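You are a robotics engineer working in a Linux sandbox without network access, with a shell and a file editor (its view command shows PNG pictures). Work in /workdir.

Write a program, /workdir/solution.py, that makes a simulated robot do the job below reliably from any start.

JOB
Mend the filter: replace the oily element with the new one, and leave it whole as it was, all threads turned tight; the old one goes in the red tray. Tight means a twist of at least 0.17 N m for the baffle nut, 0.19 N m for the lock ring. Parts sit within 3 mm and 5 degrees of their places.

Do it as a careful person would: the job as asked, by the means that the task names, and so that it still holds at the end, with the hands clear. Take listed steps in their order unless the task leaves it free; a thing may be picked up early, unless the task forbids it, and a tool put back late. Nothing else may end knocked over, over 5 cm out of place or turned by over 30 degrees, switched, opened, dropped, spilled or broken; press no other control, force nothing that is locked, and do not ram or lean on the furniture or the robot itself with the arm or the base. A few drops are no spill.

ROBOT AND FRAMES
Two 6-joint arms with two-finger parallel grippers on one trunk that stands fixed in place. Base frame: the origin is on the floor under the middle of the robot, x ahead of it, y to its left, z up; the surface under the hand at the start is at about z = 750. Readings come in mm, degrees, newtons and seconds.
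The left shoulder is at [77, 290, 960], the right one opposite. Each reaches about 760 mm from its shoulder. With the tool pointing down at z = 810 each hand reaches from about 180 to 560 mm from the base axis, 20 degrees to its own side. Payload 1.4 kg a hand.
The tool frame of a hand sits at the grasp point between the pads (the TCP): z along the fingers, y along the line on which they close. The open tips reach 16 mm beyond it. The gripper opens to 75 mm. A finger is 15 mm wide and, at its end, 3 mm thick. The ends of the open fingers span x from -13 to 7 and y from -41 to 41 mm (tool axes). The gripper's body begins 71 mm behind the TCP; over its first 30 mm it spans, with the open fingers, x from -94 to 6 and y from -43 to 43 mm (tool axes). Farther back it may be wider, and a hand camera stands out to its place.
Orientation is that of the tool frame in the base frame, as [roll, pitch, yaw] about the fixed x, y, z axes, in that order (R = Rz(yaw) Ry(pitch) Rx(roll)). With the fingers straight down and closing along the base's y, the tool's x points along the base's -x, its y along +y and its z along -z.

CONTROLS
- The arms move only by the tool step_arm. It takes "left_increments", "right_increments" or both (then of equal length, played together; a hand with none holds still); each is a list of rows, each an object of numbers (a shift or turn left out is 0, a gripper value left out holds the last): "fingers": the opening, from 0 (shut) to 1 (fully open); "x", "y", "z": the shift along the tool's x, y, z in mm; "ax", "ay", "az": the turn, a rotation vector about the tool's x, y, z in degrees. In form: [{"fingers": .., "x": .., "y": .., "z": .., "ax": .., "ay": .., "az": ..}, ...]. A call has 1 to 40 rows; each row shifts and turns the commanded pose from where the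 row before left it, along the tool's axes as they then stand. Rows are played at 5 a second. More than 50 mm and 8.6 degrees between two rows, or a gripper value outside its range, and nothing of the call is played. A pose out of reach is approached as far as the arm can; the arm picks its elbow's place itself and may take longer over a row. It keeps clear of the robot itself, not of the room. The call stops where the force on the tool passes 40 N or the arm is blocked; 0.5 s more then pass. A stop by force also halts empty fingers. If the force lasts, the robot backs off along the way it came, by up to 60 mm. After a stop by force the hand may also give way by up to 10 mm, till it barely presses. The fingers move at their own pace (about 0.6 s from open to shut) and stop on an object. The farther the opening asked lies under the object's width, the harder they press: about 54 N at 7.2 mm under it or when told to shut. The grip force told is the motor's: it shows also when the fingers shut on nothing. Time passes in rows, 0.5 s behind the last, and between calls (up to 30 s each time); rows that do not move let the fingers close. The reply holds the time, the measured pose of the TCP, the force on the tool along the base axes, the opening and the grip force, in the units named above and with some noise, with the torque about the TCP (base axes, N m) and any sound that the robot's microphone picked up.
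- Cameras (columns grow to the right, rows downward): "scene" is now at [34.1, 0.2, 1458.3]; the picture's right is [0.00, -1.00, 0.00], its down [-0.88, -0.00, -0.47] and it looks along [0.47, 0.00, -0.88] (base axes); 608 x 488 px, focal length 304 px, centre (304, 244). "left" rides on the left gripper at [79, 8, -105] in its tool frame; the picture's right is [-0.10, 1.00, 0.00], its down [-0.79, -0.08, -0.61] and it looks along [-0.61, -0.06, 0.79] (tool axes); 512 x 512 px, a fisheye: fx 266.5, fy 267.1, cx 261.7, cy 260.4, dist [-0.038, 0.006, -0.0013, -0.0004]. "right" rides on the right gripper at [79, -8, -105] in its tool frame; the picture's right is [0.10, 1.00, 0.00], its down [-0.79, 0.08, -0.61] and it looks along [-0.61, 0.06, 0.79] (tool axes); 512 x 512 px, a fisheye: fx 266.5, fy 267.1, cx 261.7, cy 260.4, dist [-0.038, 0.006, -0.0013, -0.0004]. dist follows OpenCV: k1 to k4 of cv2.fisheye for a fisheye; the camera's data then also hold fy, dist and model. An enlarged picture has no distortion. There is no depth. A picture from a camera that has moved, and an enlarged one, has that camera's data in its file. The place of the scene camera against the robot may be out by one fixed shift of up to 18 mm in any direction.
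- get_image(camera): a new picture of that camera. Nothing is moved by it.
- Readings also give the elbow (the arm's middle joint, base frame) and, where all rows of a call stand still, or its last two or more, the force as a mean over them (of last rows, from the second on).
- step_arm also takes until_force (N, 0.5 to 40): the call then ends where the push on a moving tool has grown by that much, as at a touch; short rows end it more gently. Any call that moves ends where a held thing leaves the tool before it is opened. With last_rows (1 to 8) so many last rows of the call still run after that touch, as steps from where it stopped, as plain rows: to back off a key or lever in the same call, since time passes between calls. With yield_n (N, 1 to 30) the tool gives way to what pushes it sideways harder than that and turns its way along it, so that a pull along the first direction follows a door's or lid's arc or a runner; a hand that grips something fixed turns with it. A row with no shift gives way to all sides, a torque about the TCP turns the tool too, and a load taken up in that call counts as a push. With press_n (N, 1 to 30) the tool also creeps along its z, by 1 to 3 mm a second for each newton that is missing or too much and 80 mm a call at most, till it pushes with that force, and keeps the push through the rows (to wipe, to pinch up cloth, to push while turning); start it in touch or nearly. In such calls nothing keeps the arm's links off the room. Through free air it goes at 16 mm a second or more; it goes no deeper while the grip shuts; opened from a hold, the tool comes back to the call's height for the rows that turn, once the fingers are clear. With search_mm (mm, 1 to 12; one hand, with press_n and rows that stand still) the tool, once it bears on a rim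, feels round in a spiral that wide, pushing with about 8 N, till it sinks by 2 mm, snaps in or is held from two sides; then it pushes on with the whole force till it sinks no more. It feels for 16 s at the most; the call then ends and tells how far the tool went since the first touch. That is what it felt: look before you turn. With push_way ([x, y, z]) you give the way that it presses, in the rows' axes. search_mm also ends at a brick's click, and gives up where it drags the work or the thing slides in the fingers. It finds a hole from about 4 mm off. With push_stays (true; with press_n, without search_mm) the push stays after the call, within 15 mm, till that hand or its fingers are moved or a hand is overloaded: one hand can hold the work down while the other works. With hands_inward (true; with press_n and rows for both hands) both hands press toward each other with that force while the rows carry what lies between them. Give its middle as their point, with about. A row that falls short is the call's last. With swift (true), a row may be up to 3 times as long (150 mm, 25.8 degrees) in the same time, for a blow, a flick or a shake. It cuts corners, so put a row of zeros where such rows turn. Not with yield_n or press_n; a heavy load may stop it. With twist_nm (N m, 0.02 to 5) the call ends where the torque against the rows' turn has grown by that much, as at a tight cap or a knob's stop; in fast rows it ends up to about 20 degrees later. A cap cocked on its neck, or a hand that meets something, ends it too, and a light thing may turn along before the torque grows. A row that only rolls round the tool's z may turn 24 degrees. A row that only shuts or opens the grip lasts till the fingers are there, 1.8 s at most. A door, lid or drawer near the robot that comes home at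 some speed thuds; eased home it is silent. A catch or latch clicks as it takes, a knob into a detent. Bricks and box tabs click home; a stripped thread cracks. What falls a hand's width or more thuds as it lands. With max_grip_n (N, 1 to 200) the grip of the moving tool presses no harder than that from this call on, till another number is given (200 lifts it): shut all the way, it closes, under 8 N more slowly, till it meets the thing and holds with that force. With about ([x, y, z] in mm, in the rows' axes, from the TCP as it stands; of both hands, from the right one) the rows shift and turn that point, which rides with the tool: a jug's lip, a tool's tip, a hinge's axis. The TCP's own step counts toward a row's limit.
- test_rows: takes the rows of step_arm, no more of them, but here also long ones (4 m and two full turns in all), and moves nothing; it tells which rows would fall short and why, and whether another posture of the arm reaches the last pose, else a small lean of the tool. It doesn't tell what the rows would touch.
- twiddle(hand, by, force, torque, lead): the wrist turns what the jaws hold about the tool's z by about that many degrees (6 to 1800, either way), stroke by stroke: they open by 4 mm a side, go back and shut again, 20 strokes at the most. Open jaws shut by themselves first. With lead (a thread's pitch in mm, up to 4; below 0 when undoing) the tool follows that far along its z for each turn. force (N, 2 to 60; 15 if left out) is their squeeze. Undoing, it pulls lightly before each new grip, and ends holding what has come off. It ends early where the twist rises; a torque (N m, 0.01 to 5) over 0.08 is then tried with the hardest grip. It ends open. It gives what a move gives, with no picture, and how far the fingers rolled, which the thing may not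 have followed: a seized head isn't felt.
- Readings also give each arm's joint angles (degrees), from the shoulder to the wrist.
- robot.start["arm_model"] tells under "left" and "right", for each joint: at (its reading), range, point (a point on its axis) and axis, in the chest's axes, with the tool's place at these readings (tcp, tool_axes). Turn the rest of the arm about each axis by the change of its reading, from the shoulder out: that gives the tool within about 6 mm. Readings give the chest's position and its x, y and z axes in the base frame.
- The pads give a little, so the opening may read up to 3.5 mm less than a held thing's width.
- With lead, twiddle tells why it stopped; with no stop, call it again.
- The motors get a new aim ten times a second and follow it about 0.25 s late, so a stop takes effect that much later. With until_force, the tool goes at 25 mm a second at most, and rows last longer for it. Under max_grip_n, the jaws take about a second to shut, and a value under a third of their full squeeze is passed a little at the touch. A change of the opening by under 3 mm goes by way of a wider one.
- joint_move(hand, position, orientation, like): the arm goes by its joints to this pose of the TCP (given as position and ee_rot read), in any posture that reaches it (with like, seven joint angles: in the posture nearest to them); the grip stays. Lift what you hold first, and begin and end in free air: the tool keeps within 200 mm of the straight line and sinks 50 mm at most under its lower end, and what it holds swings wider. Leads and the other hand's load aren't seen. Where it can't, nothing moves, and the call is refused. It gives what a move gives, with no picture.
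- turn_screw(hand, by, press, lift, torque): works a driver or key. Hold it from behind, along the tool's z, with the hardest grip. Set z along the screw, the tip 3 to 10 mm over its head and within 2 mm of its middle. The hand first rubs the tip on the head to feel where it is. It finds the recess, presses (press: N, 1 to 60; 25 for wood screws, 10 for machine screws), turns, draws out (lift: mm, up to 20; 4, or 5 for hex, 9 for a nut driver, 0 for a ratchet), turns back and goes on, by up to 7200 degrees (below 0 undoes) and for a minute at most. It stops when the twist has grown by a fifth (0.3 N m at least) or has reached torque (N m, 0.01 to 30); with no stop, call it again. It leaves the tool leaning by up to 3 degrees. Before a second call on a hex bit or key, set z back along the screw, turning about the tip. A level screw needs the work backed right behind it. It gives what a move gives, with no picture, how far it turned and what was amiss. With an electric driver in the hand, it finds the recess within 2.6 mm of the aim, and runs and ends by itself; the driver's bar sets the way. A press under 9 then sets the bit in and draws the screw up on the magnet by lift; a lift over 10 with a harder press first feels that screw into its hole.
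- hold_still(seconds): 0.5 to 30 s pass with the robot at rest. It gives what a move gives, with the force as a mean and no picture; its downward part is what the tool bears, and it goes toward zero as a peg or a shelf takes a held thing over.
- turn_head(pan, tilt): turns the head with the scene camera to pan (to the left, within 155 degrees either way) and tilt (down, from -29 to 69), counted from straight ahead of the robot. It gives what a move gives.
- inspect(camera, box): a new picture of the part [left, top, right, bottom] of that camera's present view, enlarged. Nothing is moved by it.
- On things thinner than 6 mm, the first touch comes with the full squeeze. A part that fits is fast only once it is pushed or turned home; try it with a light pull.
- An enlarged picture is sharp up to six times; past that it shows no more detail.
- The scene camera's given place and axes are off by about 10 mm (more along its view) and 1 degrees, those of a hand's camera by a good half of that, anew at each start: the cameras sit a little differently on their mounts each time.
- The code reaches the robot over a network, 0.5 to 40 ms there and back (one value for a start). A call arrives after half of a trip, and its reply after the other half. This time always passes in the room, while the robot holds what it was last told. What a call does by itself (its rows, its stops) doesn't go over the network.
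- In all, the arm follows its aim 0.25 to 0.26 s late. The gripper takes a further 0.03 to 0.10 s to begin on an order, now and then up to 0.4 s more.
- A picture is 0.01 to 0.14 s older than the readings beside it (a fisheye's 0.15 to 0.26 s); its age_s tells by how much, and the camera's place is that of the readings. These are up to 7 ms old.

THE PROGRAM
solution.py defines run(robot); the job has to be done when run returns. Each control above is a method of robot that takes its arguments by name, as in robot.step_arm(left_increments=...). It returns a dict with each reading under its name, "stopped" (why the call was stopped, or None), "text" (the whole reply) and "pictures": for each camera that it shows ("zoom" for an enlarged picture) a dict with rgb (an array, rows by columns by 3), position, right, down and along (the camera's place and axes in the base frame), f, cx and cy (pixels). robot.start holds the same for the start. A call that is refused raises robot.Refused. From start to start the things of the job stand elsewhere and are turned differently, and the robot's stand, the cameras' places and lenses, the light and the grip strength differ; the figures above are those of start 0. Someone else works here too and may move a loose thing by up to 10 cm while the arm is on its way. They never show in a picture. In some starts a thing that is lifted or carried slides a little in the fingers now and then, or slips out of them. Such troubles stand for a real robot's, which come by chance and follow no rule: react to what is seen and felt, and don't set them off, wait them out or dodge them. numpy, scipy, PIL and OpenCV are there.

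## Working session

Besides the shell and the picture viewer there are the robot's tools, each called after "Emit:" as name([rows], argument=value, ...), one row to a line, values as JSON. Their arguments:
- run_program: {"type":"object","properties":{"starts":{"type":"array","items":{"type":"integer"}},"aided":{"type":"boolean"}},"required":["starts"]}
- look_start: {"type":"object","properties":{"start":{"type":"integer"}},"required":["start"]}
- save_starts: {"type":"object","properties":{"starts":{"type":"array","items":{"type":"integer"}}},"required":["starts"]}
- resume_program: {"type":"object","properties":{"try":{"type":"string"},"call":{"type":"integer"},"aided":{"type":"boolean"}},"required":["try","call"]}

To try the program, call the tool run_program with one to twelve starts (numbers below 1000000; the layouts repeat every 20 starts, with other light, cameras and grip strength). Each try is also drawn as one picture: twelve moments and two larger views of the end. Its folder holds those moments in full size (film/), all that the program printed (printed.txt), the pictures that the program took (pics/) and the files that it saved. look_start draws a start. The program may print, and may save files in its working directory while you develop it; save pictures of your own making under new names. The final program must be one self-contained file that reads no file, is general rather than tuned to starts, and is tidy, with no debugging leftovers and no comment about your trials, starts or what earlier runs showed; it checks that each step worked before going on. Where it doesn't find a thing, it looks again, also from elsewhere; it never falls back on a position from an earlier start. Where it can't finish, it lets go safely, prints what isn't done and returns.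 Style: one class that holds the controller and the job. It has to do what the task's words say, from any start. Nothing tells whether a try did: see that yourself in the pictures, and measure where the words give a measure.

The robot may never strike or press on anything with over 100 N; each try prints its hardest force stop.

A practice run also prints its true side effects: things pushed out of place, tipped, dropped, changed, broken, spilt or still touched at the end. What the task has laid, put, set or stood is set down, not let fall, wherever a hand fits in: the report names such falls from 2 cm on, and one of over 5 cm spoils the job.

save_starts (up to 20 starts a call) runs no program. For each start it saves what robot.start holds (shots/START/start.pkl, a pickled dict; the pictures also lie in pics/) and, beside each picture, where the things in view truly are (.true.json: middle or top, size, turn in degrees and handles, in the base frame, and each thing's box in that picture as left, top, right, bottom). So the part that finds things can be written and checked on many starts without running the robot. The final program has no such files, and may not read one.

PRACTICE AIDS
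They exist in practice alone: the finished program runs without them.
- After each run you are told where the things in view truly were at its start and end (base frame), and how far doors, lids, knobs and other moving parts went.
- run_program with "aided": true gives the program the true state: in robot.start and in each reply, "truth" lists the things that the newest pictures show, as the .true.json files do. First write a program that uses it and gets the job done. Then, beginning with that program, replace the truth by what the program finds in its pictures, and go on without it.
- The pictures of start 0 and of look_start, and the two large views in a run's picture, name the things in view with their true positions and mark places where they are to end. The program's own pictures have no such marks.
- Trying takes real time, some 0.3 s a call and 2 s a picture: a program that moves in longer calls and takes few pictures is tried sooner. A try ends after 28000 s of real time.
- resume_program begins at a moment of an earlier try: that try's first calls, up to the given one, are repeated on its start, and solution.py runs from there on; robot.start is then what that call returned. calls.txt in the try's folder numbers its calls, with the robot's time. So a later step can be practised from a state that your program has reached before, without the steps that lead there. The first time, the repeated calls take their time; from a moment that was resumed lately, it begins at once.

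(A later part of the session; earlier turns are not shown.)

```bash
cd /workdir && ls && wc -l *.py && cat vis.py
```

```text
an1.py
an10.py
an11.py
an12.py
an13.py
an14.py
an15.py
an16.py
an17.py
an2.py
an3.py
an4.py
an5.py
an6.py
an7.py
an8.py
an9.py
ctl.py
d.pkl
dev.py
e0.py
e1.py
e2.py
e3.py
e4.py
e5.py
fing.pkl
fit0.py
lib0.py
mk.py
mod0.py
mont.py
off.py
pics
runs
shots
solution.py
start0
v
vis.py
    15 an1.py
    15 an10.py
    21 an11.py
    24 an12.py
    19 an13.py
    20 an14.py
     9 an15.py
     7 an16.py
    14 an17.py
     8 an2.py
    15 an3.py
    13 an4.py
    13 an5.py
    16 an6.py
    25 an7.py
    67 an8.py
    21 an9.py
   264 ctl.py
    33 dev.py
    31 e0.py
    31 e1.py
    25 e2.py
    21 e3.py
    32 e4.py
     7 e5.py
    59 fit0.py
    60 lib0.py
     5 mk.py
    85 mod0.py
    13 mont.py
    24 off.py
   599 solution.py
   323 vis.py
  1934 total
from collections import namedtuple
from types import SimpleNamespace

import cv2
import numpy as np
from scipy.optimize import least_squares
from scipy.spatial.transform import Rotation

UP = np.array([0.0, 0.0, 1.0])


# ---------------------------------------------------------------- geometry
def rot(vector):
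    """Rotation matrix of a rotation vector in degrees."""
    return cv2.Rodrigues(np.radians(np.asarray(vector, float)))[0]


def rotvec(matrix):
    return np.degrees(Rotation.from_matrix(matrix[:3, :3]).as_rotvec())


def frame(shift=(0, 0, 0), turn=(0, 0, 0)):
    result = np.eye(4)
    result[:3, :3] = rot(turn) if np.ndim(turn) == 1 else turn
    result[:3, 3] = shift
    return result


def inv(pose):
    return frame(-pose[:3, 3] @ pose[:3, :3], pose[:3, :3].T)


def carry(pose, points):
    return np.asarray(points, float) @ pose[:3, :3].T + pose[:3, 3]


def unit(vectors):
    return vectors / (np.linalg.norm(vectors, axis=-1, keepdims=True) + 1e-12)


def dot(a, b):
    return (a * b).sum(-1)


# ------------------------------------------------------------------ solids
Solid = namedtuple('Solid', 'colour low high outer inner corners sides fillet place sharp')


def tube(colour, low, high, outer, inner=0.0, fillet=0.3, place=np.eye(4), sharp=1.0):
    """A cylinder about z, hollow if inner is given. sharp tells how much its edges count in a fit."""
    return Solid(np.array(colour, float), low, high, outer, inner, None, None, fillet, place, sharp)


def block(colour, low, high, foot, top=None, fillet=0.3, place=np.eye(4), sharp=1.0):
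    """A convex block between two outlines, each given anticlockwise."""
    corners = np.array([[(x, y, z) for x, y in outline] for outline, z in ((foot, low), (foot if top is None else top, high))])
    sides = unit(np.cross(np.roll(corners[0], -1, 0) - corners[0], corners[1] - corners[0]))
    return Solid(np.array(colour, float), low, high, 0, 0, corners, sides, fillet, place, sharp)


def oblong(left, right, front, back):
    return [(right, front), (right, back), (left, back), (left, front)]


def box(colour, low, high, half_x, half_y, **more):
    return block(colour, low, high, oblong(-half_x, half_x, -half_y, half_y), **more)


def placed(pose, solids):
    return [solid._replace(place=pose @ solid.place) for solid in solids]


def hit(solid, eye, rays):
    """Distance and surface normal at which each ray meets a solid, in the solid's own frame."""
    normals, reach = np.array([UP, -UP]), np.array([solid.high, -solid.low])
    if solid.corners is not None:
        normals, reach = np.vstack([normals, solid.sides]), np.r_[reach, dot(solid.sides, solid.corners[0])]
    slope = rays @ normals.T + 1e-12
    cross = (reach - normals @ eye) / slope
    entry = np.where(slope < 0, cross, -np.inf)
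    near, far = entry.max(1), np.where(slope > 0, cross, np.inf).min(1)
    normal = normals[entry.argmax(1)]
    if solid.corners is None:
        square = dot(rays[:, :2], rays[:, :2]) + 1e-12
        middle = -(rays[:, :2] @ eye[:2]) / square
        for radius, sign in ((solid.outer, 1), (solid.inner, -1)):
            half = middle ** 2 - (eye[:2] @ eye[:2] - radius ** 2) / square
            root = np.sqrt(np.maximum(half, 0))
            if sign > 0:
                wall, far = middle - root, np.where(half > 0, np.minimum(far, middle + root), -np.inf)
                on_wall = wall > near
            else:
                wall, on_wall = middle + root, abs(near - middle) < root
            near = np.where(on_wall, wall, near)
            radial = sign * unit((eye + near[:, None] * rays) * [1, 1, 0])
            normal = np.where(on_wall[:, None], radial, normal)
    return np.where((near < far) & (near > 0), near, np.inf), normal


def cast(solids, rays, up):
    """What the camera sees along each ray: distance, solid number, normal and shaded colour."""
    shape = rays.shape[:-1]
    distance, number = np.full(shape, np.inf), np.full(shape, -1)
    normal, colour = np.zeros(rays.shape), np.full(rays.shape, 100.0)
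    for index, solid in enumerate(solids):
        turn = solid.place[:3, :3]
        far, face = hit(solid, -solid.place[:3, 3] @ turn, rays.reshape(-1, 3) @ turn)
        far, face = far.reshape(shape), face.reshape(rays.shape)
        nearer = far < distance
        distance[nearer], number[nearer] = far[nearer], index
        normal[nearer], colour[nearer] = face[nearer] @ turn.T, solid.colour
    return distance, number, normal, colour * (0.6 + 0.4 * np.clip(normal @ up, 0, 1))[..., None]


def edges(solid, spacing):
    """Points along a solid's edges in the camera frame: sharp, as they show with the fillet, and tangents."""
    eye = -solid.place[:3, 3] @ solid.place[:3, :3]
    runs = []

    def line(start, end, first, second):
        length = np.linalg.norm(end - start)
        margin = min(0.3, (1 + 1.5 * solid.fillet) / length)
        points = start + np.linspace(margin, 1 - margin, max(2, int(length / spacing)))[:, None] * (end - start)
        runs.append(np.broadcast_arrays(points, unit(end - start), first, second))

    if solid.corners is None:
        for radius, sign in ((solid.outer, 1), (solid.inner, -1)):
            if radius > 0:
                angles = np.linspace(0, 2 * np.pi, max(12, int(2 * np.pi * radius / spacing)), endpoint=False)
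                radial = np.stack([np.cos(angles), np.sin(angles), 0 * angles], 1)
                for height, cap in ((solid.high, UP), (solid.low, -UP)):
                    runs.append(np.broadcast_arrays(radius * radial + height * UP, np.cross(UP, radial), sign * radial, cap))
        away = np.hypot(eye[0], eye[1])
        for sign in (1, -1) if away > solid.outer else ():
            angle = np.arctan2(eye[1], eye[0]) + sign * np.arccos(solid.outer / away)
            radial = np.array([np.cos(angle), np.sin(angle), 0])
            line(solid.outer * radial + solid.low * UP, solid.outer * radial + solid.high * UP, radial, 0 * UP)
    else:
        foot, top = solid.corners
        for i, side in enumerate(solid.sides):
            line(top[i], top[(i + 1) % len(top)], side, UP)
            line(foot[i], foot[(i + 1) % len(top)], side, -UP)
            line(foot[i], top[i], solid.sides[i - 1], side)
    points, tangents, first, second = (np.vstack(column) for column in zip(*runs))
    sight, outward = eye - points, unit(first + second)
    grazing = unit(np.cross(tangents, sight))
    grazing *= np.sign(dot(grazing, outward))[:, None]
    crease = (dot(first, sight) > 0) & (dot(second, sight) > 0)
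    centre = -outward / dot(outward, first)[:, None]
    fillet = np.where(second[:, [2]] < 0, min(solid.fillet, 0.5), solid.fillet)
    shown = points + fillet * (centre + np.where(crease[:, None], outward, grazing))
    return carry(solid.place, points), carry(solid.place, shown), tangents @ solid.place[:3, :3].T


# ---------------------------------------------------------------- pictures
TONES = np.array([[0.3, 0.4, 0.3], [-1.2, 0.0, 1.2], [-0.6, 1.2, -0.6]])
Marks = namedtuple('Marks', 'points pixels normals filters contrast weights index')


def pixels_of(picture, points):
    return picture['f'] * points[..., :2] / points[..., 2:] + [picture['cx'], picture['cy']]


def rays_of(picture, pixels):
    flat = (np.asarray(pixels, float) - [picture['cx'], picture['cy']]) / picture['f']
    return unit(np.concatenate([flat, np.ones_like(flat[..., :1])], -1))


def marks_of(picture, solids, others, up, spacing):
    """The edge points of some solids that the picture should show, with the change of colour across each."""
    parts = [edges(solid, spacing) for solid in solids]
    sharp, shown, tangents = (np.concatenate(column) for column in zip(*parts))
    owner = np.concatenate([np.full(len(part[0]), i) for i, part in enumerate(parts)])
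    weights = np.array([solid.sharp for solid in solids])[owner]
    pixels = pixels_of(picture, sharp)
    height, width = picture['rgb'].shape[:2]
    keep = (weights > 0) & (sharp[:, 2] > 5) & np.all((pixels > 3) & (pixels < [width - 4, height - 4]), 1)
    index = np.flatnonzero(keep)
    sharp, shown, tangents, owner, pixels, weights = (a[keep] for a in (sharp, shown, tangents, owner, pixels, weights))
    along = unit(pixels_of(picture, sharp + 0.01 * tangents) - pixels)
    normals = np.stack([along[:, 1], -along[:, 0]], 1)
    rays = rays_of(picture, pixels + np.array([-3.0, -0.05, 0.05, 3.0])[:, None, None] * normals)
    distance, number, face, colour = cast(solids + others, rays, up)
    beside = np.linalg.norm(np.cross(np.minimum(distance, 1e4)[..., None] * rays - sharp, up), axis=-1)
    shadow = np.where((number != owner) & (face @ up > 0.7), np.minimum(0.55 + beside / 20, 1), 1)
    tones = np.log(colour * shadow[..., None] + 12) @ TONES.T
    change = (tones[2] + tones[3] - tones[0] - tones[1]) / 2
    contrast = np.linalg.norm(change, axis=1)
    keep = (abs(distance[1:3].min(0) - np.linalg.norm(sharp, axis=1)) < 3) & (contrast > 0.15)
    keep &= np.linalg.norm(tones[2] - tones[1], axis=1) > 0.1
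    for near, far in ((1, 0), (2, 3)):
        weights = weights * np.where((number[near] == number[far]) & (dot(face[near], face[far]) > 0.5), 1, 0.25)
    weights = weights * np.where(number[1] == number[2], 0.3, 1) * np.minimum(contrast / 0.4, 1)
    return Marks(*(a[keep] for a in (shown, pixels_of(picture, shown), normals, unit(change) @ TONES, contrast, weights, index)))


def responses(picture, marks, reach):
    """Strength of the expected change of colour along each mark's normal."""
    steps = np.arange(-reach - 5, reach + 5.01, 0.5)
    spots = marks.pixels[:, None] + steps[:, None] * marks.normals[:, None]
    along = marks.normals[:, None, ::-1] * [1, -1]
    image = picture['rgb'].astype(np.float32)
    profile = sum(cv2.remap(image, (spots + side * along).astype(np.float32), None, cv2.INTER_CUBIC,
                            borderMode=cv2.BORDER_REPLICATE) for side in (-2, -1, 0, 1, 2)) / 5
    profile = (profile + 12) / (profile.mean(1, keepdims=True) + 12)
    signal = dot(profile, marks.filters[:, None])
    taps = np.arange(-5, 5.01, 0.5)
    narrow, wide = (taps * np.exp(-0.5 * (taps / width) ** 2) for width in (1.0, 2.2))
    kernel = narrow / (narrow @ taps) - 0.9 * wide / (wide @ taps)
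    return steps[10:-10], np.lib.stride_tricks.sliding_window_view(signal, 21, axis=1) @ (1.5 * kernel / kernel[10:].sum())


def find_edges(picture, marks, reach):
    """Offset of the picture's edge from each mark, and how clearly it shows (0 to 1)."""
    steps, strength = responses(picture, marks, reach)
    inner = strength[:, 1:-1]
    peaks = (inner >= strength[:, :-2]) & (inner > strength[:, 2:])
    rated = np.where(peaks, inner * (1 - 0.4 * (steps[1:-1] / reach) ** 2), 0)
    best, rows = rated.argmax(1), np.arange(len(rated))
    before, at, after = (strength[rows, best + k] for k in range(3))
    offsets = steps[best + 1] + 0.25 * np.clip((after - before) / (2 * at - before - after + 1e-9), -1, 1)
    return offsets, np.clip((rated[rows, best] - 0.03) / np.minimum(0.3 * marks.contrast, 0.15), 0, 1)


def best_shift(picture, marks, reach, step):
    """The shift of all marks, within reach pixels, at which the picture fits them best, and its score."""
    key = ('slopes', step)
    if key not in picture:
        image = np.log(cv2.GaussianBlur(picture['rgb'].astype(np.float32), (0, 0), 0.6 * step) + 12)
        picture[key] = [cv2.Sobel(image, cv2.CV_32F, dx, 1 - dx) * (0.19 * step) for dx in (1, 0)]
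    steps = np.arange(-(reach // step), reach // step + 1) * step
    shifts = np.stack(np.meshgrid(steps, steps), -1).reshape(-1, 2)
    spots = (marks.pixels[:, None] + shifts).astype(np.float32)
    strength = sum((cv2.remap(slope, spots, None, cv2.INTER_LINEAR) @ (marks.filters * marks.normals[:, [i]]).astype(np.float32)[..., None])[..., 0]
                   for i, slope in enumerate(picture[key]))
    scores = marks.weights @ np.clip(strength / np.minimum(0.5 * marks.contrast, 0.3)[:, None], -0.3, 1) / marks.weights.sum()
    return shifts[scores.argmax()], scores.max()


def camera_pose(picture):
    left, _, right = np.linalg.svd(np.stack([picture['right'], picture['down'], picture['along']], 1))
    return frame(picture['position'], left @ right)


def agreement(marks, residuals, clarity):
    """The share of a model's edges that the picture bears out."""
    return float(marks.weights @ (clarity / (1 + (residuals / 1.5) ** 4)) / (marks.weights.sum() + 1e-9))


def refine(views, pose, spread, reaches=(10, 6, 4, 2.5, 2.5), anchor=None):
    """Fits a body's pose to the edges in some pictures. Each view is (picture, solids, other solids in the room).

    spread is how far (mm, degrees, in the body's axes) the pose may be expected to lie from anchor.
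    Returns the pose and its agreement with the pictures.
    """
    anchor, stiffness = pose if anchor is None else anchor, 1 / np.square(spread)
    quality = 0.0
    for reach in reaches:
        found = []
        for picture, solids, others in views:
            to_camera = inv(picture['pose'])
            marks = marks_in(picture, pose, solids, others, 5)
            if len(marks.points) >= 12:
                offsets, clarity = find_edges(picture, marks, reach)
                found.append((picture, to_camera, marks, carry(inv(to_camera @ pose), marks.points), offsets, clarity))
        if not found:
            return pose, 0.0
        for _ in range(4):
            drift = inv(anchor) @ pose
            matrix, gradient, scores = np.diag(stiffness), stiffness * np.r_[drift[:3, 3], rotvec(drift)], []
            for picture, to_camera, marks, points, offsets, clarity in found:
                seen = carry(to_camera @ pose, points)
                residuals = dot(pixels_of(picture, seen) - marks.pixels, marks.normals) - offsets
                across = np.c_[marks.normals, -dot(marks.normals, seen[:, :2]) / seen[:, 2]] * picture['f'] / seen[:, 2:]
                across = across @ (to_camera @ pose)[:3, :3]
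                jacobian = np.c_[across, np.radians(np.cross(points, across))]
                weights = 0.5 * clarity * marks.weights / (1 + (4 * residuals / reach) ** 2)
                matrix += jacobian.T @ (jacobian * weights[:, None])
                gradient += jacobian.T @ (weights * residuals)
                scores.append(agreement(marks, residuals, clarity))
            step = -np.linalg.solve(matrix, gradient)
            pose, quality = pose @ frame(step[:3], step[3:]), float(np.mean(scores))
    return pose, quality


def marks_in(picture, pose, solids, others, apart):
    """Marks of a body at a pose in the room, about so many pixels apart."""
    to_camera = inv(picture['pose'])
    spacing = apart * np.linalg.norm((to_camera @ pose)[:3, 3]) / picture['f']
    return marks_of(picture, placed(to_camera @ pose, solids), placed(to_camera, others), to_camera[:3, 2], spacing)


def search(view, guesses, reach, level=True):
    """Slides each guessed pose by up to reach mm, on its level or else across the view. Returns (score, pose), best first."""
    picture, solids, others = view
    axes, results = picture['pose'][:3, :3], []
    for guess in guesses:
        marks = marks_in(picture, guess, solids, others, 7)
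        if len(marks.points) >= 12:
            middle = marks.points.mean(0)
            span = int(reach * picture['f'] / middle[2]) + 2
            shift, score = best_shift(picture, marks, span, int(np.clip(span / 14, 2, 4)))
            before, after = axes @ middle, axes @ rays_of(picture, pixels_of(picture, middle) + shift)
            after *= before[2] / after[2] if level else np.linalg.norm(before)
            results.append((score * min(1, len(marks.points) / 20), frame(after - before) @ guess))
    return sorted(results, key=lambda result: -result[0])


def match(view, guesses, reach, spread, level=True, tries=3):
    """The pose near some guesses that fits a picture best, and its agreement."""
    fits = [refine([view], pose, spread) for _, pose in search(view, guesses, reach, level)[:tries]]
    return max(fits, key=lambda fit: fit[1], default=(guesses[0], 0.0))


def scan(view, low, high, attitudes, count=4):
    """The likeliest poses, well apart, of a body that rests somewhere on the board between two corners."""
    cells = [np.arange(a + 35, b + 35, 70) for a, b in zip(low[:2], high[:2])]
    guesses = [frame((x, y, BOARD_Z)) @ attitude for x in cells[0] for y in cells[1] for attitude in attitudes]
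    found = []
    for _, pose in search(view, guesses, 42):
        if all(np.linalg.norm(pose[:3, 3] - other[:3, 3]) > 25 for other in found):
            found.append(pose)
    return found[:count]
```

```bash
cd /workdir && cat ctl.py
```

```text
# ------------------------------------------------------- the things of the job
BOARD_Z = 759.0
BOARD, STEEL, ALLOY, BRASS, CYAN = (100, 118, 130), (72, 73, 73), (130, 136, 140), (170, 130, 35), (50, 150, 215)
BLACK, ORANGE, CLEAR, FINGER = (48, 48, 50), (215, 115, 50), (190, 205, 205), (60, 60, 58)
RUBBER, STUD, RED = (62, 62, 64), (150, 150, 145), (175, 50, 50)
WHITE, BROWN, BLUE = (235, 235, 225), (92, 70, 44), (65, 95, 170)
GROUND = [box(BOARD, BOARD_Z - 9, BOARD_Z, 2000, 2000)]
HEXAGON = [(10 * np.sin(a), -10 * np.cos(a)) for a in np.radians(range(0, 360, 60))]
HEAD = [box(STEEL, 0, 10, 80, 60, fillet=1.7, sharp=0.6), box(ALLOY, 10, 39.6, 27.6, 27.6, fillet=2, sharp=0.6)]
for port in (frame((0, 0, 24.9), (0, 90, 0)), frame((0, 0, 24.9), (0, -90, 0))):
    HEAD += [block(BRASS, 27.6, 40, HEXAGON, place=port, fillet=0.6, sharp=0.5),
             tube(CYAN, 40, 47.9, 6.5, place=port, fillet=0.6, sharp=1.5)]
CORE = [tube(ALLOY, 39.6, 53.6, 26), tube(RUBBER, 53.6, 59.9, 17.7, fillet=1), tube(RUBBER, 59.9, 66.5, 8.2, fillet=0.8, sharp=0.5),
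        tube(STUD, 66.5, 106.7, 2.95, fillet=1, sharp=0.3)]
RING = [tube(BLACK, 0, 20, 29.5, 23.6, fillet=0.8, sharp=0.5)]
BOWL = [tube(ORANGE, 3, 47, 23.55, 21.5, fillet=0.1, sharp=1.5), tube(CLEAR, 0, 56.6, 20.9, sharp=0.3)]
NUT = [tube(BLACK, 0, 3.8, 7), tube(RUBBER, 3.8, 11.7, 12.3, 3.9)]
TRAY = [box(RED, 0, 4, 51, 38.5, sharp=0)]
for side in (1, -1):
    TRAY += [box(RED, 0, 25, 52, 1.8, place=frame((0, 40.5 * side, 0)), fillet=1), box(RED, 0, 25, 1.8, 39.5, place=frame((53 * side, 0, 0)), fillet=1)]
TOP = placed(frame((0, 0, 44)), RING) + placed(frame((0, 0, 54)), BOWL)


def fingers(gap):
    """Both fingers in the tool frame."""
    solids = []
    for side in (1, -1):
        tip, knuckle, root = (oblong(back, front, *sorted((side * (gap / 2 + inner), side * (gap / 2 + outer))))
                              for back, front, inner, outer in ((-7.5, 5.4, 0, 2.97), (-28.9, 5.5, 0.42, 7.7), (-79.6, 6.3, 5.26, 27.5)))
        solids += [block(FINGER, -11.3, 16, knuckle, tip, fillet=0.5), block(FINGER, -60, -11.3, root, knuckle, fillet=0.5)]
    return solids


def hand_pose(point, heading, lean=0.0):
    """The tool pointing down at a point, its camera looking along a heading; lean tips the fingers that way."""
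    return frame(point, rot((0, 0, heading)) @ rot((0, 180 - lean, 0)))


def grasp_pose(point, heading, lean):
    """The tool with its pads on either side of an upright axis and its lowest tip at the height of a point on it."""
    pose = hand_pose((0, 0, 0), heading, lean)
    shift = carry(pose, (-1, 0, 11))
    shift[2] = carry(pose, (5.4, 0, 16))[2]
    return frame(point - shift) @ pose


def raised(pose, height):
    return frame(height * UP) @ pose


# ------------------------------------------------------------------ the arms
JOINTS = [0, 1, 3, 4, 5, 6]
FRICTION_LAG = np.array([0.22, 0.55, 0.42, 0.3, 0.28, 0.3])
ROCKING = np.array([0.35, 0.7, 0.6, -0.35, 0.35, 0.35])
REST = np.array([-25.0, -2, 97, 80, 90, 0])
GEAR_PLAY = np.array([0.2, 0, 0, 0, 0, 0])


def forward(arm, angles):
    """Tool pose at some joint angles, and its change (mm, degrees) for a degree of each joint."""
    pose, axes, points = arm.chest, [], []
    for point, axis, change in zip(arm.points, arm.axes, angles - arm.zero):
        axes.append(pose[:3, :3] @ axis)
        points.append(carry(pose, point))
        turn = rot(axis * change)
        pose = pose @ frame(point - turn @ point, turn)
    pose = pose @ arm.tool
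    return pose, np.vstack([np.radians(np.cross(axes, pose[:3, 3] - np.array(points))).T, np.transpose(axes)])


def true_pose(arm, angles):
    return arm.base @ forward(arm, angles + arm.offsets)[0]


def solve(arm, pose, angles, margin=1.0):
    """Joint readings, near the given ones, that truly put the tool at a pose; None if it is out of reach."""
    goal = inv(arm.base) @ pose
    for _ in range(20):
        now, jacobian = forward(arm, angles + arm.offsets)
        error = np.r_[goal[:3, 3] - now[:3, 3], rotvec(goal @ inv(now))]
        if abs(error).max() < 0.01:
            inside = np.all((angles > arm.limits[:, 0] + margin) & (angles < arm.limits[:, 1] - margin))
            return angles if inside else None
        step = np.linalg.solve(jacobian.T @ jacobian + 1e-4 * np.eye(6), jacobian.T @ error)
        angles = angles + step * min(1, 25 / abs(step).max())
    return None


def between(start, end, share):
    return frame(start[:3, 3] + share * (end[:3, 3] - start[:3, 3]), start[:3, :3] @ rot(share * rotvec(inv(start) @ end)))


class Trouble(Exception):
    """A step of the job could not be done."""


class FilterJob:
    def __init__(self, robot):
        self.robot, self.reading = robot, robot.start
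        self.arms = {side: self.make_arm(side) for side in ('left', 'right')}
        self.head = None

    def make_arm(self, side):
        model, lens = self.reading['arm_model'][side], self.reading['pictures'][side]
        arm = SimpleNamespace(
            side=side, lens={key: lens[key] for key in ('f', 'fy', 'cx', 'cy', 'dist')}, chest=frame(self.reading['chest position']),
            zero=np.array(model['at'])[JOINTS], limits=np.array(model['range'])[JOINTS],
            points=np.array(model['point'])[JOINTS], axes=unit(np.array(model['axis'])[JOINTS]),
            tool=frame(model['tcp'], Rotation.from_matrix(np.transpose(model['tool_axes'])).as_matrix()),
            base=np.eye(4), offsets=np.zeros(6), play=np.zeros(6),
            angles=np.array(self.reading[side + '_joint angles'])[JOINTS])
        arm.aim, arm.command = arm.angles, self.read_pose(arm)
        arm.mount = inv(self.read_pose(arm)) @ camera_pose(lens)
        return arm

    # ------------------------------------------------------------- readings
    def call(self, name, **arguments):
        reply = getattr(self.robot, name)(**arguments)
        if 'left_position' in reply:
            self.reading = reply
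            for arm in self.arms.values():
                angles = np.array(reply[arm.side + '_joint angles'])[JOINTS]
                angles = solve_read(arm, self.read_pose(arm), angles)
                arm.play = np.clip(arm.play + angles - arm.angles, -GEAR_PLAY, GEAR_PLAY)
                arm.angles = angles
        return reply

    def read_pose(self, arm):
        turn = Rotation.from_euler('xyz', self.reading[arm.side + '_ee_rot'], degrees=True).as_matrix()
        return frame(self.reading[arm.side + '_position'], turn)

    def tool(self, arm):
        return true_pose(arm, arm.angles - arm.play)

    def gap(self, arm):
        return self.reading[arm.side + '_finger_gap']

    def force(self, arm):
        return np.array(self.reading[arm.side + '_contact_force'])

    # --------------------------------------------------------------- motion
    def play(self, arm, aims, **options):
        """Plays one row for each set of joint aims."""
        rows = []
        for aim in aims:
            step = inv(arm.command) @ forward(arm, aim)[0]
            row = np.r_[step[:3, 3], rotvec(step)].round(1)
            rows.append(dict(zip(('x', 'y', 'z', 'ax', 'ay', 'az'), row.tolist())))
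            arm.command = arm.command @ frame(row[:3], row[3:])
        reply = self.call('step_arm', **{arm.side + '_increments': rows}, **options)
        arm.aim = aims[-1]
        if reply['stopped']:
            arm.aim, arm.command = arm.angles, self.read_pose(arm)
        return reply

    def follow(self, arm, poses, **options):
        """Plays one row for each true pose. Each joint's aim is put ahead by its friction and play."""
        links, aims = arm.angles - arm.play, []
        lead = np.clip(arm.aim - links, -FRICTION_LAG - GEAR_PLAY, FRICTION_LAG + GEAR_PLAY)
        for pose in poses:
            ahead = solve(arm, pose, links)
            if ahead is None:
                raise Trouble(f'the {arm.side} hand cannot reach {pose[:3, 3].round()}')
            way = np.where(abs(ahead - links) > 0.04, np.sign(ahead - links), 0)
            lead, links = np.where(way, way * (FRICTION_LAG + GEAR_PLAY), lead), np.where(way, ahead, links)
            aims.append(links + lead)
        return self.play(arm, aims + aims[-1:], **options)

    def move(self, arm, pose, pace=25.0, **options):
        """A straight move at about pace mm a row."""
        start = self.tool(arm)
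        count = max(np.linalg.norm(pose[:3, 3] - start[:3, 3]) / pace, np.linalg.norm(rotvec(inv(start) @ pose)) / 6)
        count = min(max(1, int(np.ceil(count))), 38)
        return self.follow(arm, [between(start, pose, (i + 1) / count) for i in range(count)], **options)

    def settle(self, arm, pose):
        """Rocks the joints about a pose, less and less, so that they come to rest in the middle of their friction."""
        middle = solve(arm, pose, arm.angles)
        swings = [(-1) ** i * size * ROCKING for i, size in enumerate((1.7, 1.55, 1.4, 1.3, 1.2, 1.1, 1.0, 0.9, 0.8, 0.6, 0))]
        self.play(arm, [middle + swing for swing in swings for _ in range(2)])

    def rest(self, arm):
        """Swings an arm, which is clear of the work, out to its own side."""
        count = int(abs(REST - arm.aim).max() / 4) + 2
        self.play(arm, list(np.linspace(arm.aim, REST, count)[1:]))

    def open_to(self, arm, gap, **options):
        return self.call('step_arm', **{arm.side + '_increments': [{'fingers': float(np.clip(gap / 75.8, 0, 1))}]}, **options)

    # ------------------------------------------------------------- pictures
    def zoom(self, arm, point, half_width):
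        """An enlarged picture from a hand's camera that covers so many mm on either side of a point."""
        camera, lens = self.tool(arm) @ arm.mount, arm.lens
        seen = carry(inv(camera), point)
        corners = seen + half_width * np.array([(1, 0, 0), (-1, 0, 0), (0, 1, 0), (0, -1, 0)])
        off_axis = np.hypot(corners[:, 0], corners[:, 1])
        angle = np.arctan2(off_axis, corners[:, 2])
        bent = angle * np.polyval(np.r_[lens['dist'][::-1], 1], angle ** 2)
        pixels = corners[:, :2] * (bent / off_axis)[:, None] * [lens['f'], lens['fy']] + [lens['cx'], lens['cy']]
        window = np.clip(np.r_[pixels.min(0), pixels.max(0)], 0, 511)
        self.call('hold_still', seconds=0.5)
        picture = dict(self.call('inspect', camera=arm.side, box=[int(edge) for edge in window])['pictures']['zoom'])
        picture['pose'] = self.tool(arm) @ arm.mount
        return picture

    def own_fingers(self, arm):
        return placed(self.tool(arm), fingers(self.gap(arm)))

    # ---------------------------------------------------------- calibration
    def find_mount(self, arm):
        """Finds where the camera truly sits on the hand, from how it sees the fingers."""
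        views = []
        for gap in (25, 62):
            self.open_to(arm, gap)
            picture = self.zoom(arm, carry(self.tool(arm), (0, 0, 4)), 50)
            views.append((picture, fingers(self.gap(arm)), GROUND))
        tool, camera = self.tool(arm), views[-1][0]['pose']
        views = [(dict(picture, pose=camera), placed(inv(arm.mount), solids), others) for picture, solids, others in views]
        results = []
        for depth in range(-18, 19, 4):
            swung = search(views[0], [camera @ frame((0, 0, depth))], 80, 3)[0][1]
            shift = carry(inv(camera) @ swung, (0, 0, 135)) - (0, 0, 135)
            results.append(refine(views, camera @ frame(shift), (4, 4, 8, 0.35, 0.35, 0.35), (10, 6, 4), camera))
        pose, quality = refine(views, max(results, key=lambda result: result[1])[0], (4, 4, 8, 0.35, 0.35, 0.35), (4, 2.5, 2.5), camera)
        print('mount', (inv(pose) @ camera)[:3, 3].round(2), rotvec(inv(pose) @ camera).round(2), round(quality, 2))
        if quality > 0.55:
            arm.mount = arm.mount @ inv(pose) @ camera
        return quality > 0.55

    def see_head(self, arm, solids, rough=False, held=()):
        picture = self.zoom(arm, carry(self.head, (0, 0, 30)), 125 if rough else 100)
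        view = (picture, solids, GROUND + self.own_fingers(arm) + list(held))
        if rough:
            guesses = [raised(self.head @ frame(turn=(0, 0, yaw)), height) for yaw in (-6, 0, 6) for height in (-10, 0, 10)]
            results = [refine([(picture, solids, placed(guess @ frame((0, 0, -BOARD_Z)), GROUND) + view[2][1:])], guess, (20, 20, 20, 4, 4, 6), (14, 10, 6, 4, 2.5, 2.5))
                       for _, guess in search(view, guesses, 100)[:3]]
            return max(results, key=lambda result: result[1])
        return refine([view], self.head, (3, 3, 1.5, 0.4, 0.4, 1))

    def calibrate(self, arm, sights):
        """Fits the arm's joint offsets and place to sights of the filter head: (joint angles, head in the tool frame)."""
        middle = frame((0, 0, 80))

        def misfit(values):
            arm.offsets, arm.base = values[:6], shoulder @ frame(values[6:9], values[9:12]) @ inv(shoulder)
            errors = [inv(self.head @ middle) @ true_pose(arm, angles) @ frame(turn=values[12:]) @ head @ middle for angles, head in sights]
            errors = [np.r_[error[:3, 3] / 0.5, rotvec(error) / 0.15] for error in errors]
            return np.r_[np.ravel(errors), values / np.repeat([2.5, 2.5, 25, 0.7, 0.2], 3)]

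        shoulder = frame(carry(arm.chest, arm.points[0]))
        fit = least_squares(misfit, np.zeros(15), loss='soft_l1')
        errors = misfit(fit.x)[:-15].reshape(-1, 6)
        print('calib', fit.x.round(2), (errors.std(0) * np.repeat([0.5, 0.15], 3)).round(2))
        return fit.x[12:]


def solve_read(arm, pose, angles):
    """Sharpens the joint readings with the tool's reading, which has finer steps."""
    now, jacobian = forward(arm, angles)
    error = np.r_[pose[:3, 3] - now[:3, 3], rotvec(pose @ inv(now))]
    weights = np.repeat([1 / 0.1, 1 / 0.05], 3) ** 2
    return angles + np.linalg.solve(jacobian.T @ (jacobian * weights[:, None]) + np.eye(6) / 0.07 ** 2, jacobian.T @ (weights * error))
```

```bash
cd /workdir && cat dev.py e0.py e4.py e5.py mk.py off.py
```

```text
# ---- DEV
import pickle
np.set_printoptions(precision=2, suppress=True, linewidth=200)
class Log:
    def __init__(s,robot):
        s._r=robot;s.start=robot.start;s.Refused=robot.Refused;s.log=[('start',{},robot.start,'')];s.tag='';s.n=0
    def __getattr__(s,n):
        f=getattr(s._r,n)
        def g(**k):
            r=f(**k);s.n+=1
            q=dict(r);q['pictures']={c:dict(p,rgb=cv2.imencode('.png',p['rgb'])[1]) for c,p in r.get('pictures',{}).items()}
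            s.log.append((n,k,q,s.tag));return r
        return g
    def save(s): pickle.dump(s.log,open('log.pkl','wb'))
def truth(r,name):
    for t in r.get('truth',[]):
        if t['name']==name: return t
def extra(r):
    return ' | '.join(l for l in r['text'].split('\n') if not l.startswith(('left_','right_','chest','head pan','clock')) and 'allow a turn' not in l)
def run(robot):
    robot=Log(robot)
    try: experiment(robot)
    except Exception as e:
        import traceback;print('EXC',repr(e),[(f.name,f.lineno) for f in traceback.extract_tb(e.__traceback__)][-5:])
    finally: robot.save()
STATE=None
def snap(J):
    pickle.dump({k:v for k,v in vars(J).items() if k!='robot'},open('state_%d.pkl'%J.robot.n,'wb'));print('snap',J.robot.n)
def restore(robot):
    import base64,zlib
    J=FilterJob.__new__(FilterJob);vars(J).update(pickle.loads(zlib.decompress(base64.b64decode(STATE[1]))));J.robot=robot;robot.n=STATE[0];return J
def prepare(J,robot):
    t=truth(robot.start,'filter head');J.head=frame(t['centre'][:2]+[BOARD_Z],(0,0,t['yaw']));F=J.head[:3,3]
    L,R=J.arms['left'],J.arms['right']
    J.move(R,hand_pose((280,-330,1000),0))
    az=np.degrees(np.arctan2(F[1]-300,F[0]-60))
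    J.move(L,hand_pose(F+(-110,110,190),30));J.move(L,hand_pose(F+(-110,110,110),30));J.find_mount(L)
    J.move(L,hand_pose(F+(-110,110,170),30));J.open_to(L,75)
    sights=[]
    for d,yaw,lean in (((0,0,160),0,0),((0,0,150),70,0),((-40,40,190),20,0),((-20,-30,150),-20,15),((0,0,150),-70,0),((-50,0,150),-20,0)):
        J.move(L,hand_pose(F+d,az+yaw,lean))
        pose,q=J.see_head(L,HEAD+TOP,rough=len(sights)<2);e=inv(J.head)@pose;print(e[:3,3],rotvec(e),q)
        sights.append((L.angles-L.play,inv(J.tool(L))@pose));turn=J.calibrate(L,sights)
    return L,R,F,az
def tr(J,robot,names):
    r=J.call('get_image',camera='scene');r2=J.call('get_image',camera='left');T={t['name']:t for t in r['truth']+r2['truth']}
    print('  truth',robot.n,[(n,T[n]['centre'],T[n]['yaw'],T[n]['tilt']) for n in names if n in T])
def show(J,A,G,label):
    e=inv(G)@J.tool(A);r=J.reading
    print(J.robot.n,label,r['clock'],'err',G[:3,:3]@e[:3,3],rotvec(e),'F',J.force(A),r[A.side+'_wrist_torque'],'gap',J.gap(A),r['stopped'] or '',extra(r)[:80])
def arc(P,h0,h1,lean,rise=0,step=6):
    n=int(np.ceil(abs(h1-h0)/step))
    return [grasp_pose(P+UP*rise*(i+1)/n,h0+(h1-h0)*(i+1)/n,lean) for i in range(n)]
ALL=['filter head','lock ring','bowl guard','filter bowl','baffle nut','baffle','oily element','new element']
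def strokes(J,L,robot,P,az,n,force,wide,rise,names,lean=12,way=1,every=1):
    for i in range(n):
        J.open_to(L,0,max_grip_n=force)
        path=arc(P,az-75*way,az+75*way,lean,rise);J.follow(L,path);P=P+UP*rise
        if i%every==every-1: show(J,L,path[-1],'turned')
        J.open_to(L,wide)
        if i%every==every-1: tr(J,robot,names)
        path=arc(P,az+75*way,az-75*way,lean,0,7);J.follow(L,path)
def carry_to(J,L,robot,az,src,dst,up,wide,name,force=20):
    G=grasp_pose(src,az,12);J.open_to(L,wide);J.move(L,G,4);J.settle(L,G)
    J.open_to(L,0,max_grip_n=force);show(J,L,G,name);J.move(L,raised(G,up),4);show(J,L,G,'lift');J.zoom(L,src+(0,0,up/2),45)
    G2=grasp_pose(dst,az,12);J.move(L,raised(G2,up+src[2]-dst[2]));J.move(L,raised(G2,15));J.move(L,G2,3);J.open_to(L,wide);J.move(L,raised(G2,30),8)
    J.zoom(L,dst,30);tr(J,robot,[name]);J.move(L,raised(G2,130))
def experiment(robot):
    J=FilterJob(robot);L,R,F,az=prepare(J,robot)
    G=grasp_pose(F+(0,0,48),az-75,12)
    J.move(L,raised(G,70));J.move(L,G,6);snap(J)
    strokes(J,L,robot,F+(0,0,48),az,8,25,75,.8,['lock ring'],every=40)
    G=grasp_pose(F+(0,0,102.5),az,20)
    J.move(L,raised(G,10),10);J.move(L,G,3);J.settle(L,G)
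    J.open_to(L,0,max_grip_n=25);J.move(L,raised(G,85),6)
    S=np.array([255,225,BOARD_Z]);G2=grasp_pose(S+(0,0,102.5-54),az,20)
    J.move(L,raised(G2,139));J.move(L,raised(G2,25))
    J.move(L,G2,3);J.open_to(L,75);J.move(L,raised(G2,100))
    G=grasp_pose(F+(0,0,96),az-75,12)
    J.move(L,raised(G,35));J.move(L,G,4);J.open_to(L,40);snap(J)
    P=F+(0,0,96);zs=[]
    for i in range(12):
        strokes(J,L,robot,P,az,3,25,40,.4,['baffle nut'],every=3)
        z=[truth(e[2],'baffle nut') for e in robot.log[-4:] if truth(e[2],'baffle nut')][0]['centre'][2];P=F+(0,0,96+z-859);zs.append(z)
        if len(zs)>2 and zs[-1]==zs[-2]: break
    snap(J);J.zoom(L,F+(0,0,100),35)
    carry_to(J,L,robot,az,P,np.array([330,240,BOARD_Z+2]),25,45,'baffle nut')
    J.move(L,grasp_pose(F+(0,0,125),az,12));J.zoom(L,F+(0,0,90),35);snap(J)
    carry_to(J,L,robot,az,F+(0,0,87),np.array([375,195,BOARD_Z+1]),35,55,'baffle')
    J.move(L,grasp_pose(F+(0,0,125),az,12));J.zoom(L,F+(0,0,80),40);snap(J)
    carry_to(J,L,robot,az,F+(0,0,72),np.array([470,60,BOARD_Z+12]),60,55,'oily element')
    for d,yaw,lean in (((0,0,140),0,0),((-40,40,120),0,0),((-40,30,90),0,30),((-40,30,120),70,12)):
        J.move(L,hand_pose(F+d,az+yaw,lean));J.zoom(L,F+(0,0,70),45)
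    snap(J)
def experiment(robot):
    J=FilterJob(robot);L,R=J.arms['left'],J.arms['right']
    J.rest(L);J.rest(R)
    J.call('turn_head',pan=10,tilt=58)
    p=J.call('get_image',camera='scene')['pictures']['scene']
    u=pixels_of(p,carry(inv(camera_pose(p)),[(x,y,BOARD_Z) for x,y in ((130,-300),(130,460),(760,-300),(760,400))]))
    J.call('inspect',camera='scene',box=[int(a) for a in np.r_[u.min(0),u.max(0)]])
import sys,base64,zlib,re,pickle
files=[a for a in sys.argv[1:] if a.endswith('.py')];st=[a for a in sys.argv[1:] if a.endswith('.pkl')]
s=''.join(open(f).read() for f in ['vis.py','ctl.py','dev.py']+files)
if st: s+='\nSTATE=(%s,%r)\n'%(re.findall(r'state_(\d+)',st[0])[0],base64.b64encode(zlib.compress(open(st[0],'rb').read())))
open('solution.py','w').write(s)
exec(open('/workdir/vis.py').read()+open('/workdir/ctl.py').read())
import pickle,sys,glob
from PIL import Image
from lib0 import load,truth
np.set_printoptions(precision=2, suppress=True, linewidth=200)
def zooms(run,state):
    L=load(run);J=FilterJob.__new__(FilterJob);vars(J).update(pickle.load(open(f'{run}/state_{state}.pkl','rb')));out=[]
    class Rb:
        def __getattr__(s,n): return lambda **k: s.r
    J.robot=Rb()
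    for i,(n,k,r,t) in enumerate(L[1:],1):
        J.robot.r=r;J.call(n)
        if n=='inspect' and k['camera']!='scene':
            A=J.arms[k['camera']];out.append(SimpleNamespace(n=i,p=dict(r['pictures']['zoom'],pose=J.tool(A)@A.mount),fingers=J.own_fingers(A),tool=J.tool(A),truth=r.get('truth'),gap=J.gap(A)))
    return J,out
def overlay(p,pose,solids,others,k=1):
    M=marks_in(p,pose,solids,others,5);off,cl=find_edges(p,M,2.5);im=cv2.resize(p['rgb'],None,fx=k,fy=k,interpolation=cv2.INTER_CUBIC)
    for u,e,c in zip(M.pixels,off,cl):
        cv2.circle(im,(int((u[0]*k+(k-1)/2)*16),int((u[1]*k+(k-1)/2)*16)),14,(0,255,0) if abs(e)<1.2 and c>.3 else (255,0,0),-1,shift=4)
    return im
def sheet(ims,name,cols=3):
    h,w=ims[0].shape[:2];M=np.zeros((h*((len(ims)+cols-1)//cols),w*min(cols,len(ims)),3),np.uint8)
    for i,m in enumerate(ims): M[h*(i//cols):,w*(i%cols):][:m.shape[0],:m.shape[1]]=m[:h,:w]
    Image.fromarray(M).save(name)
```

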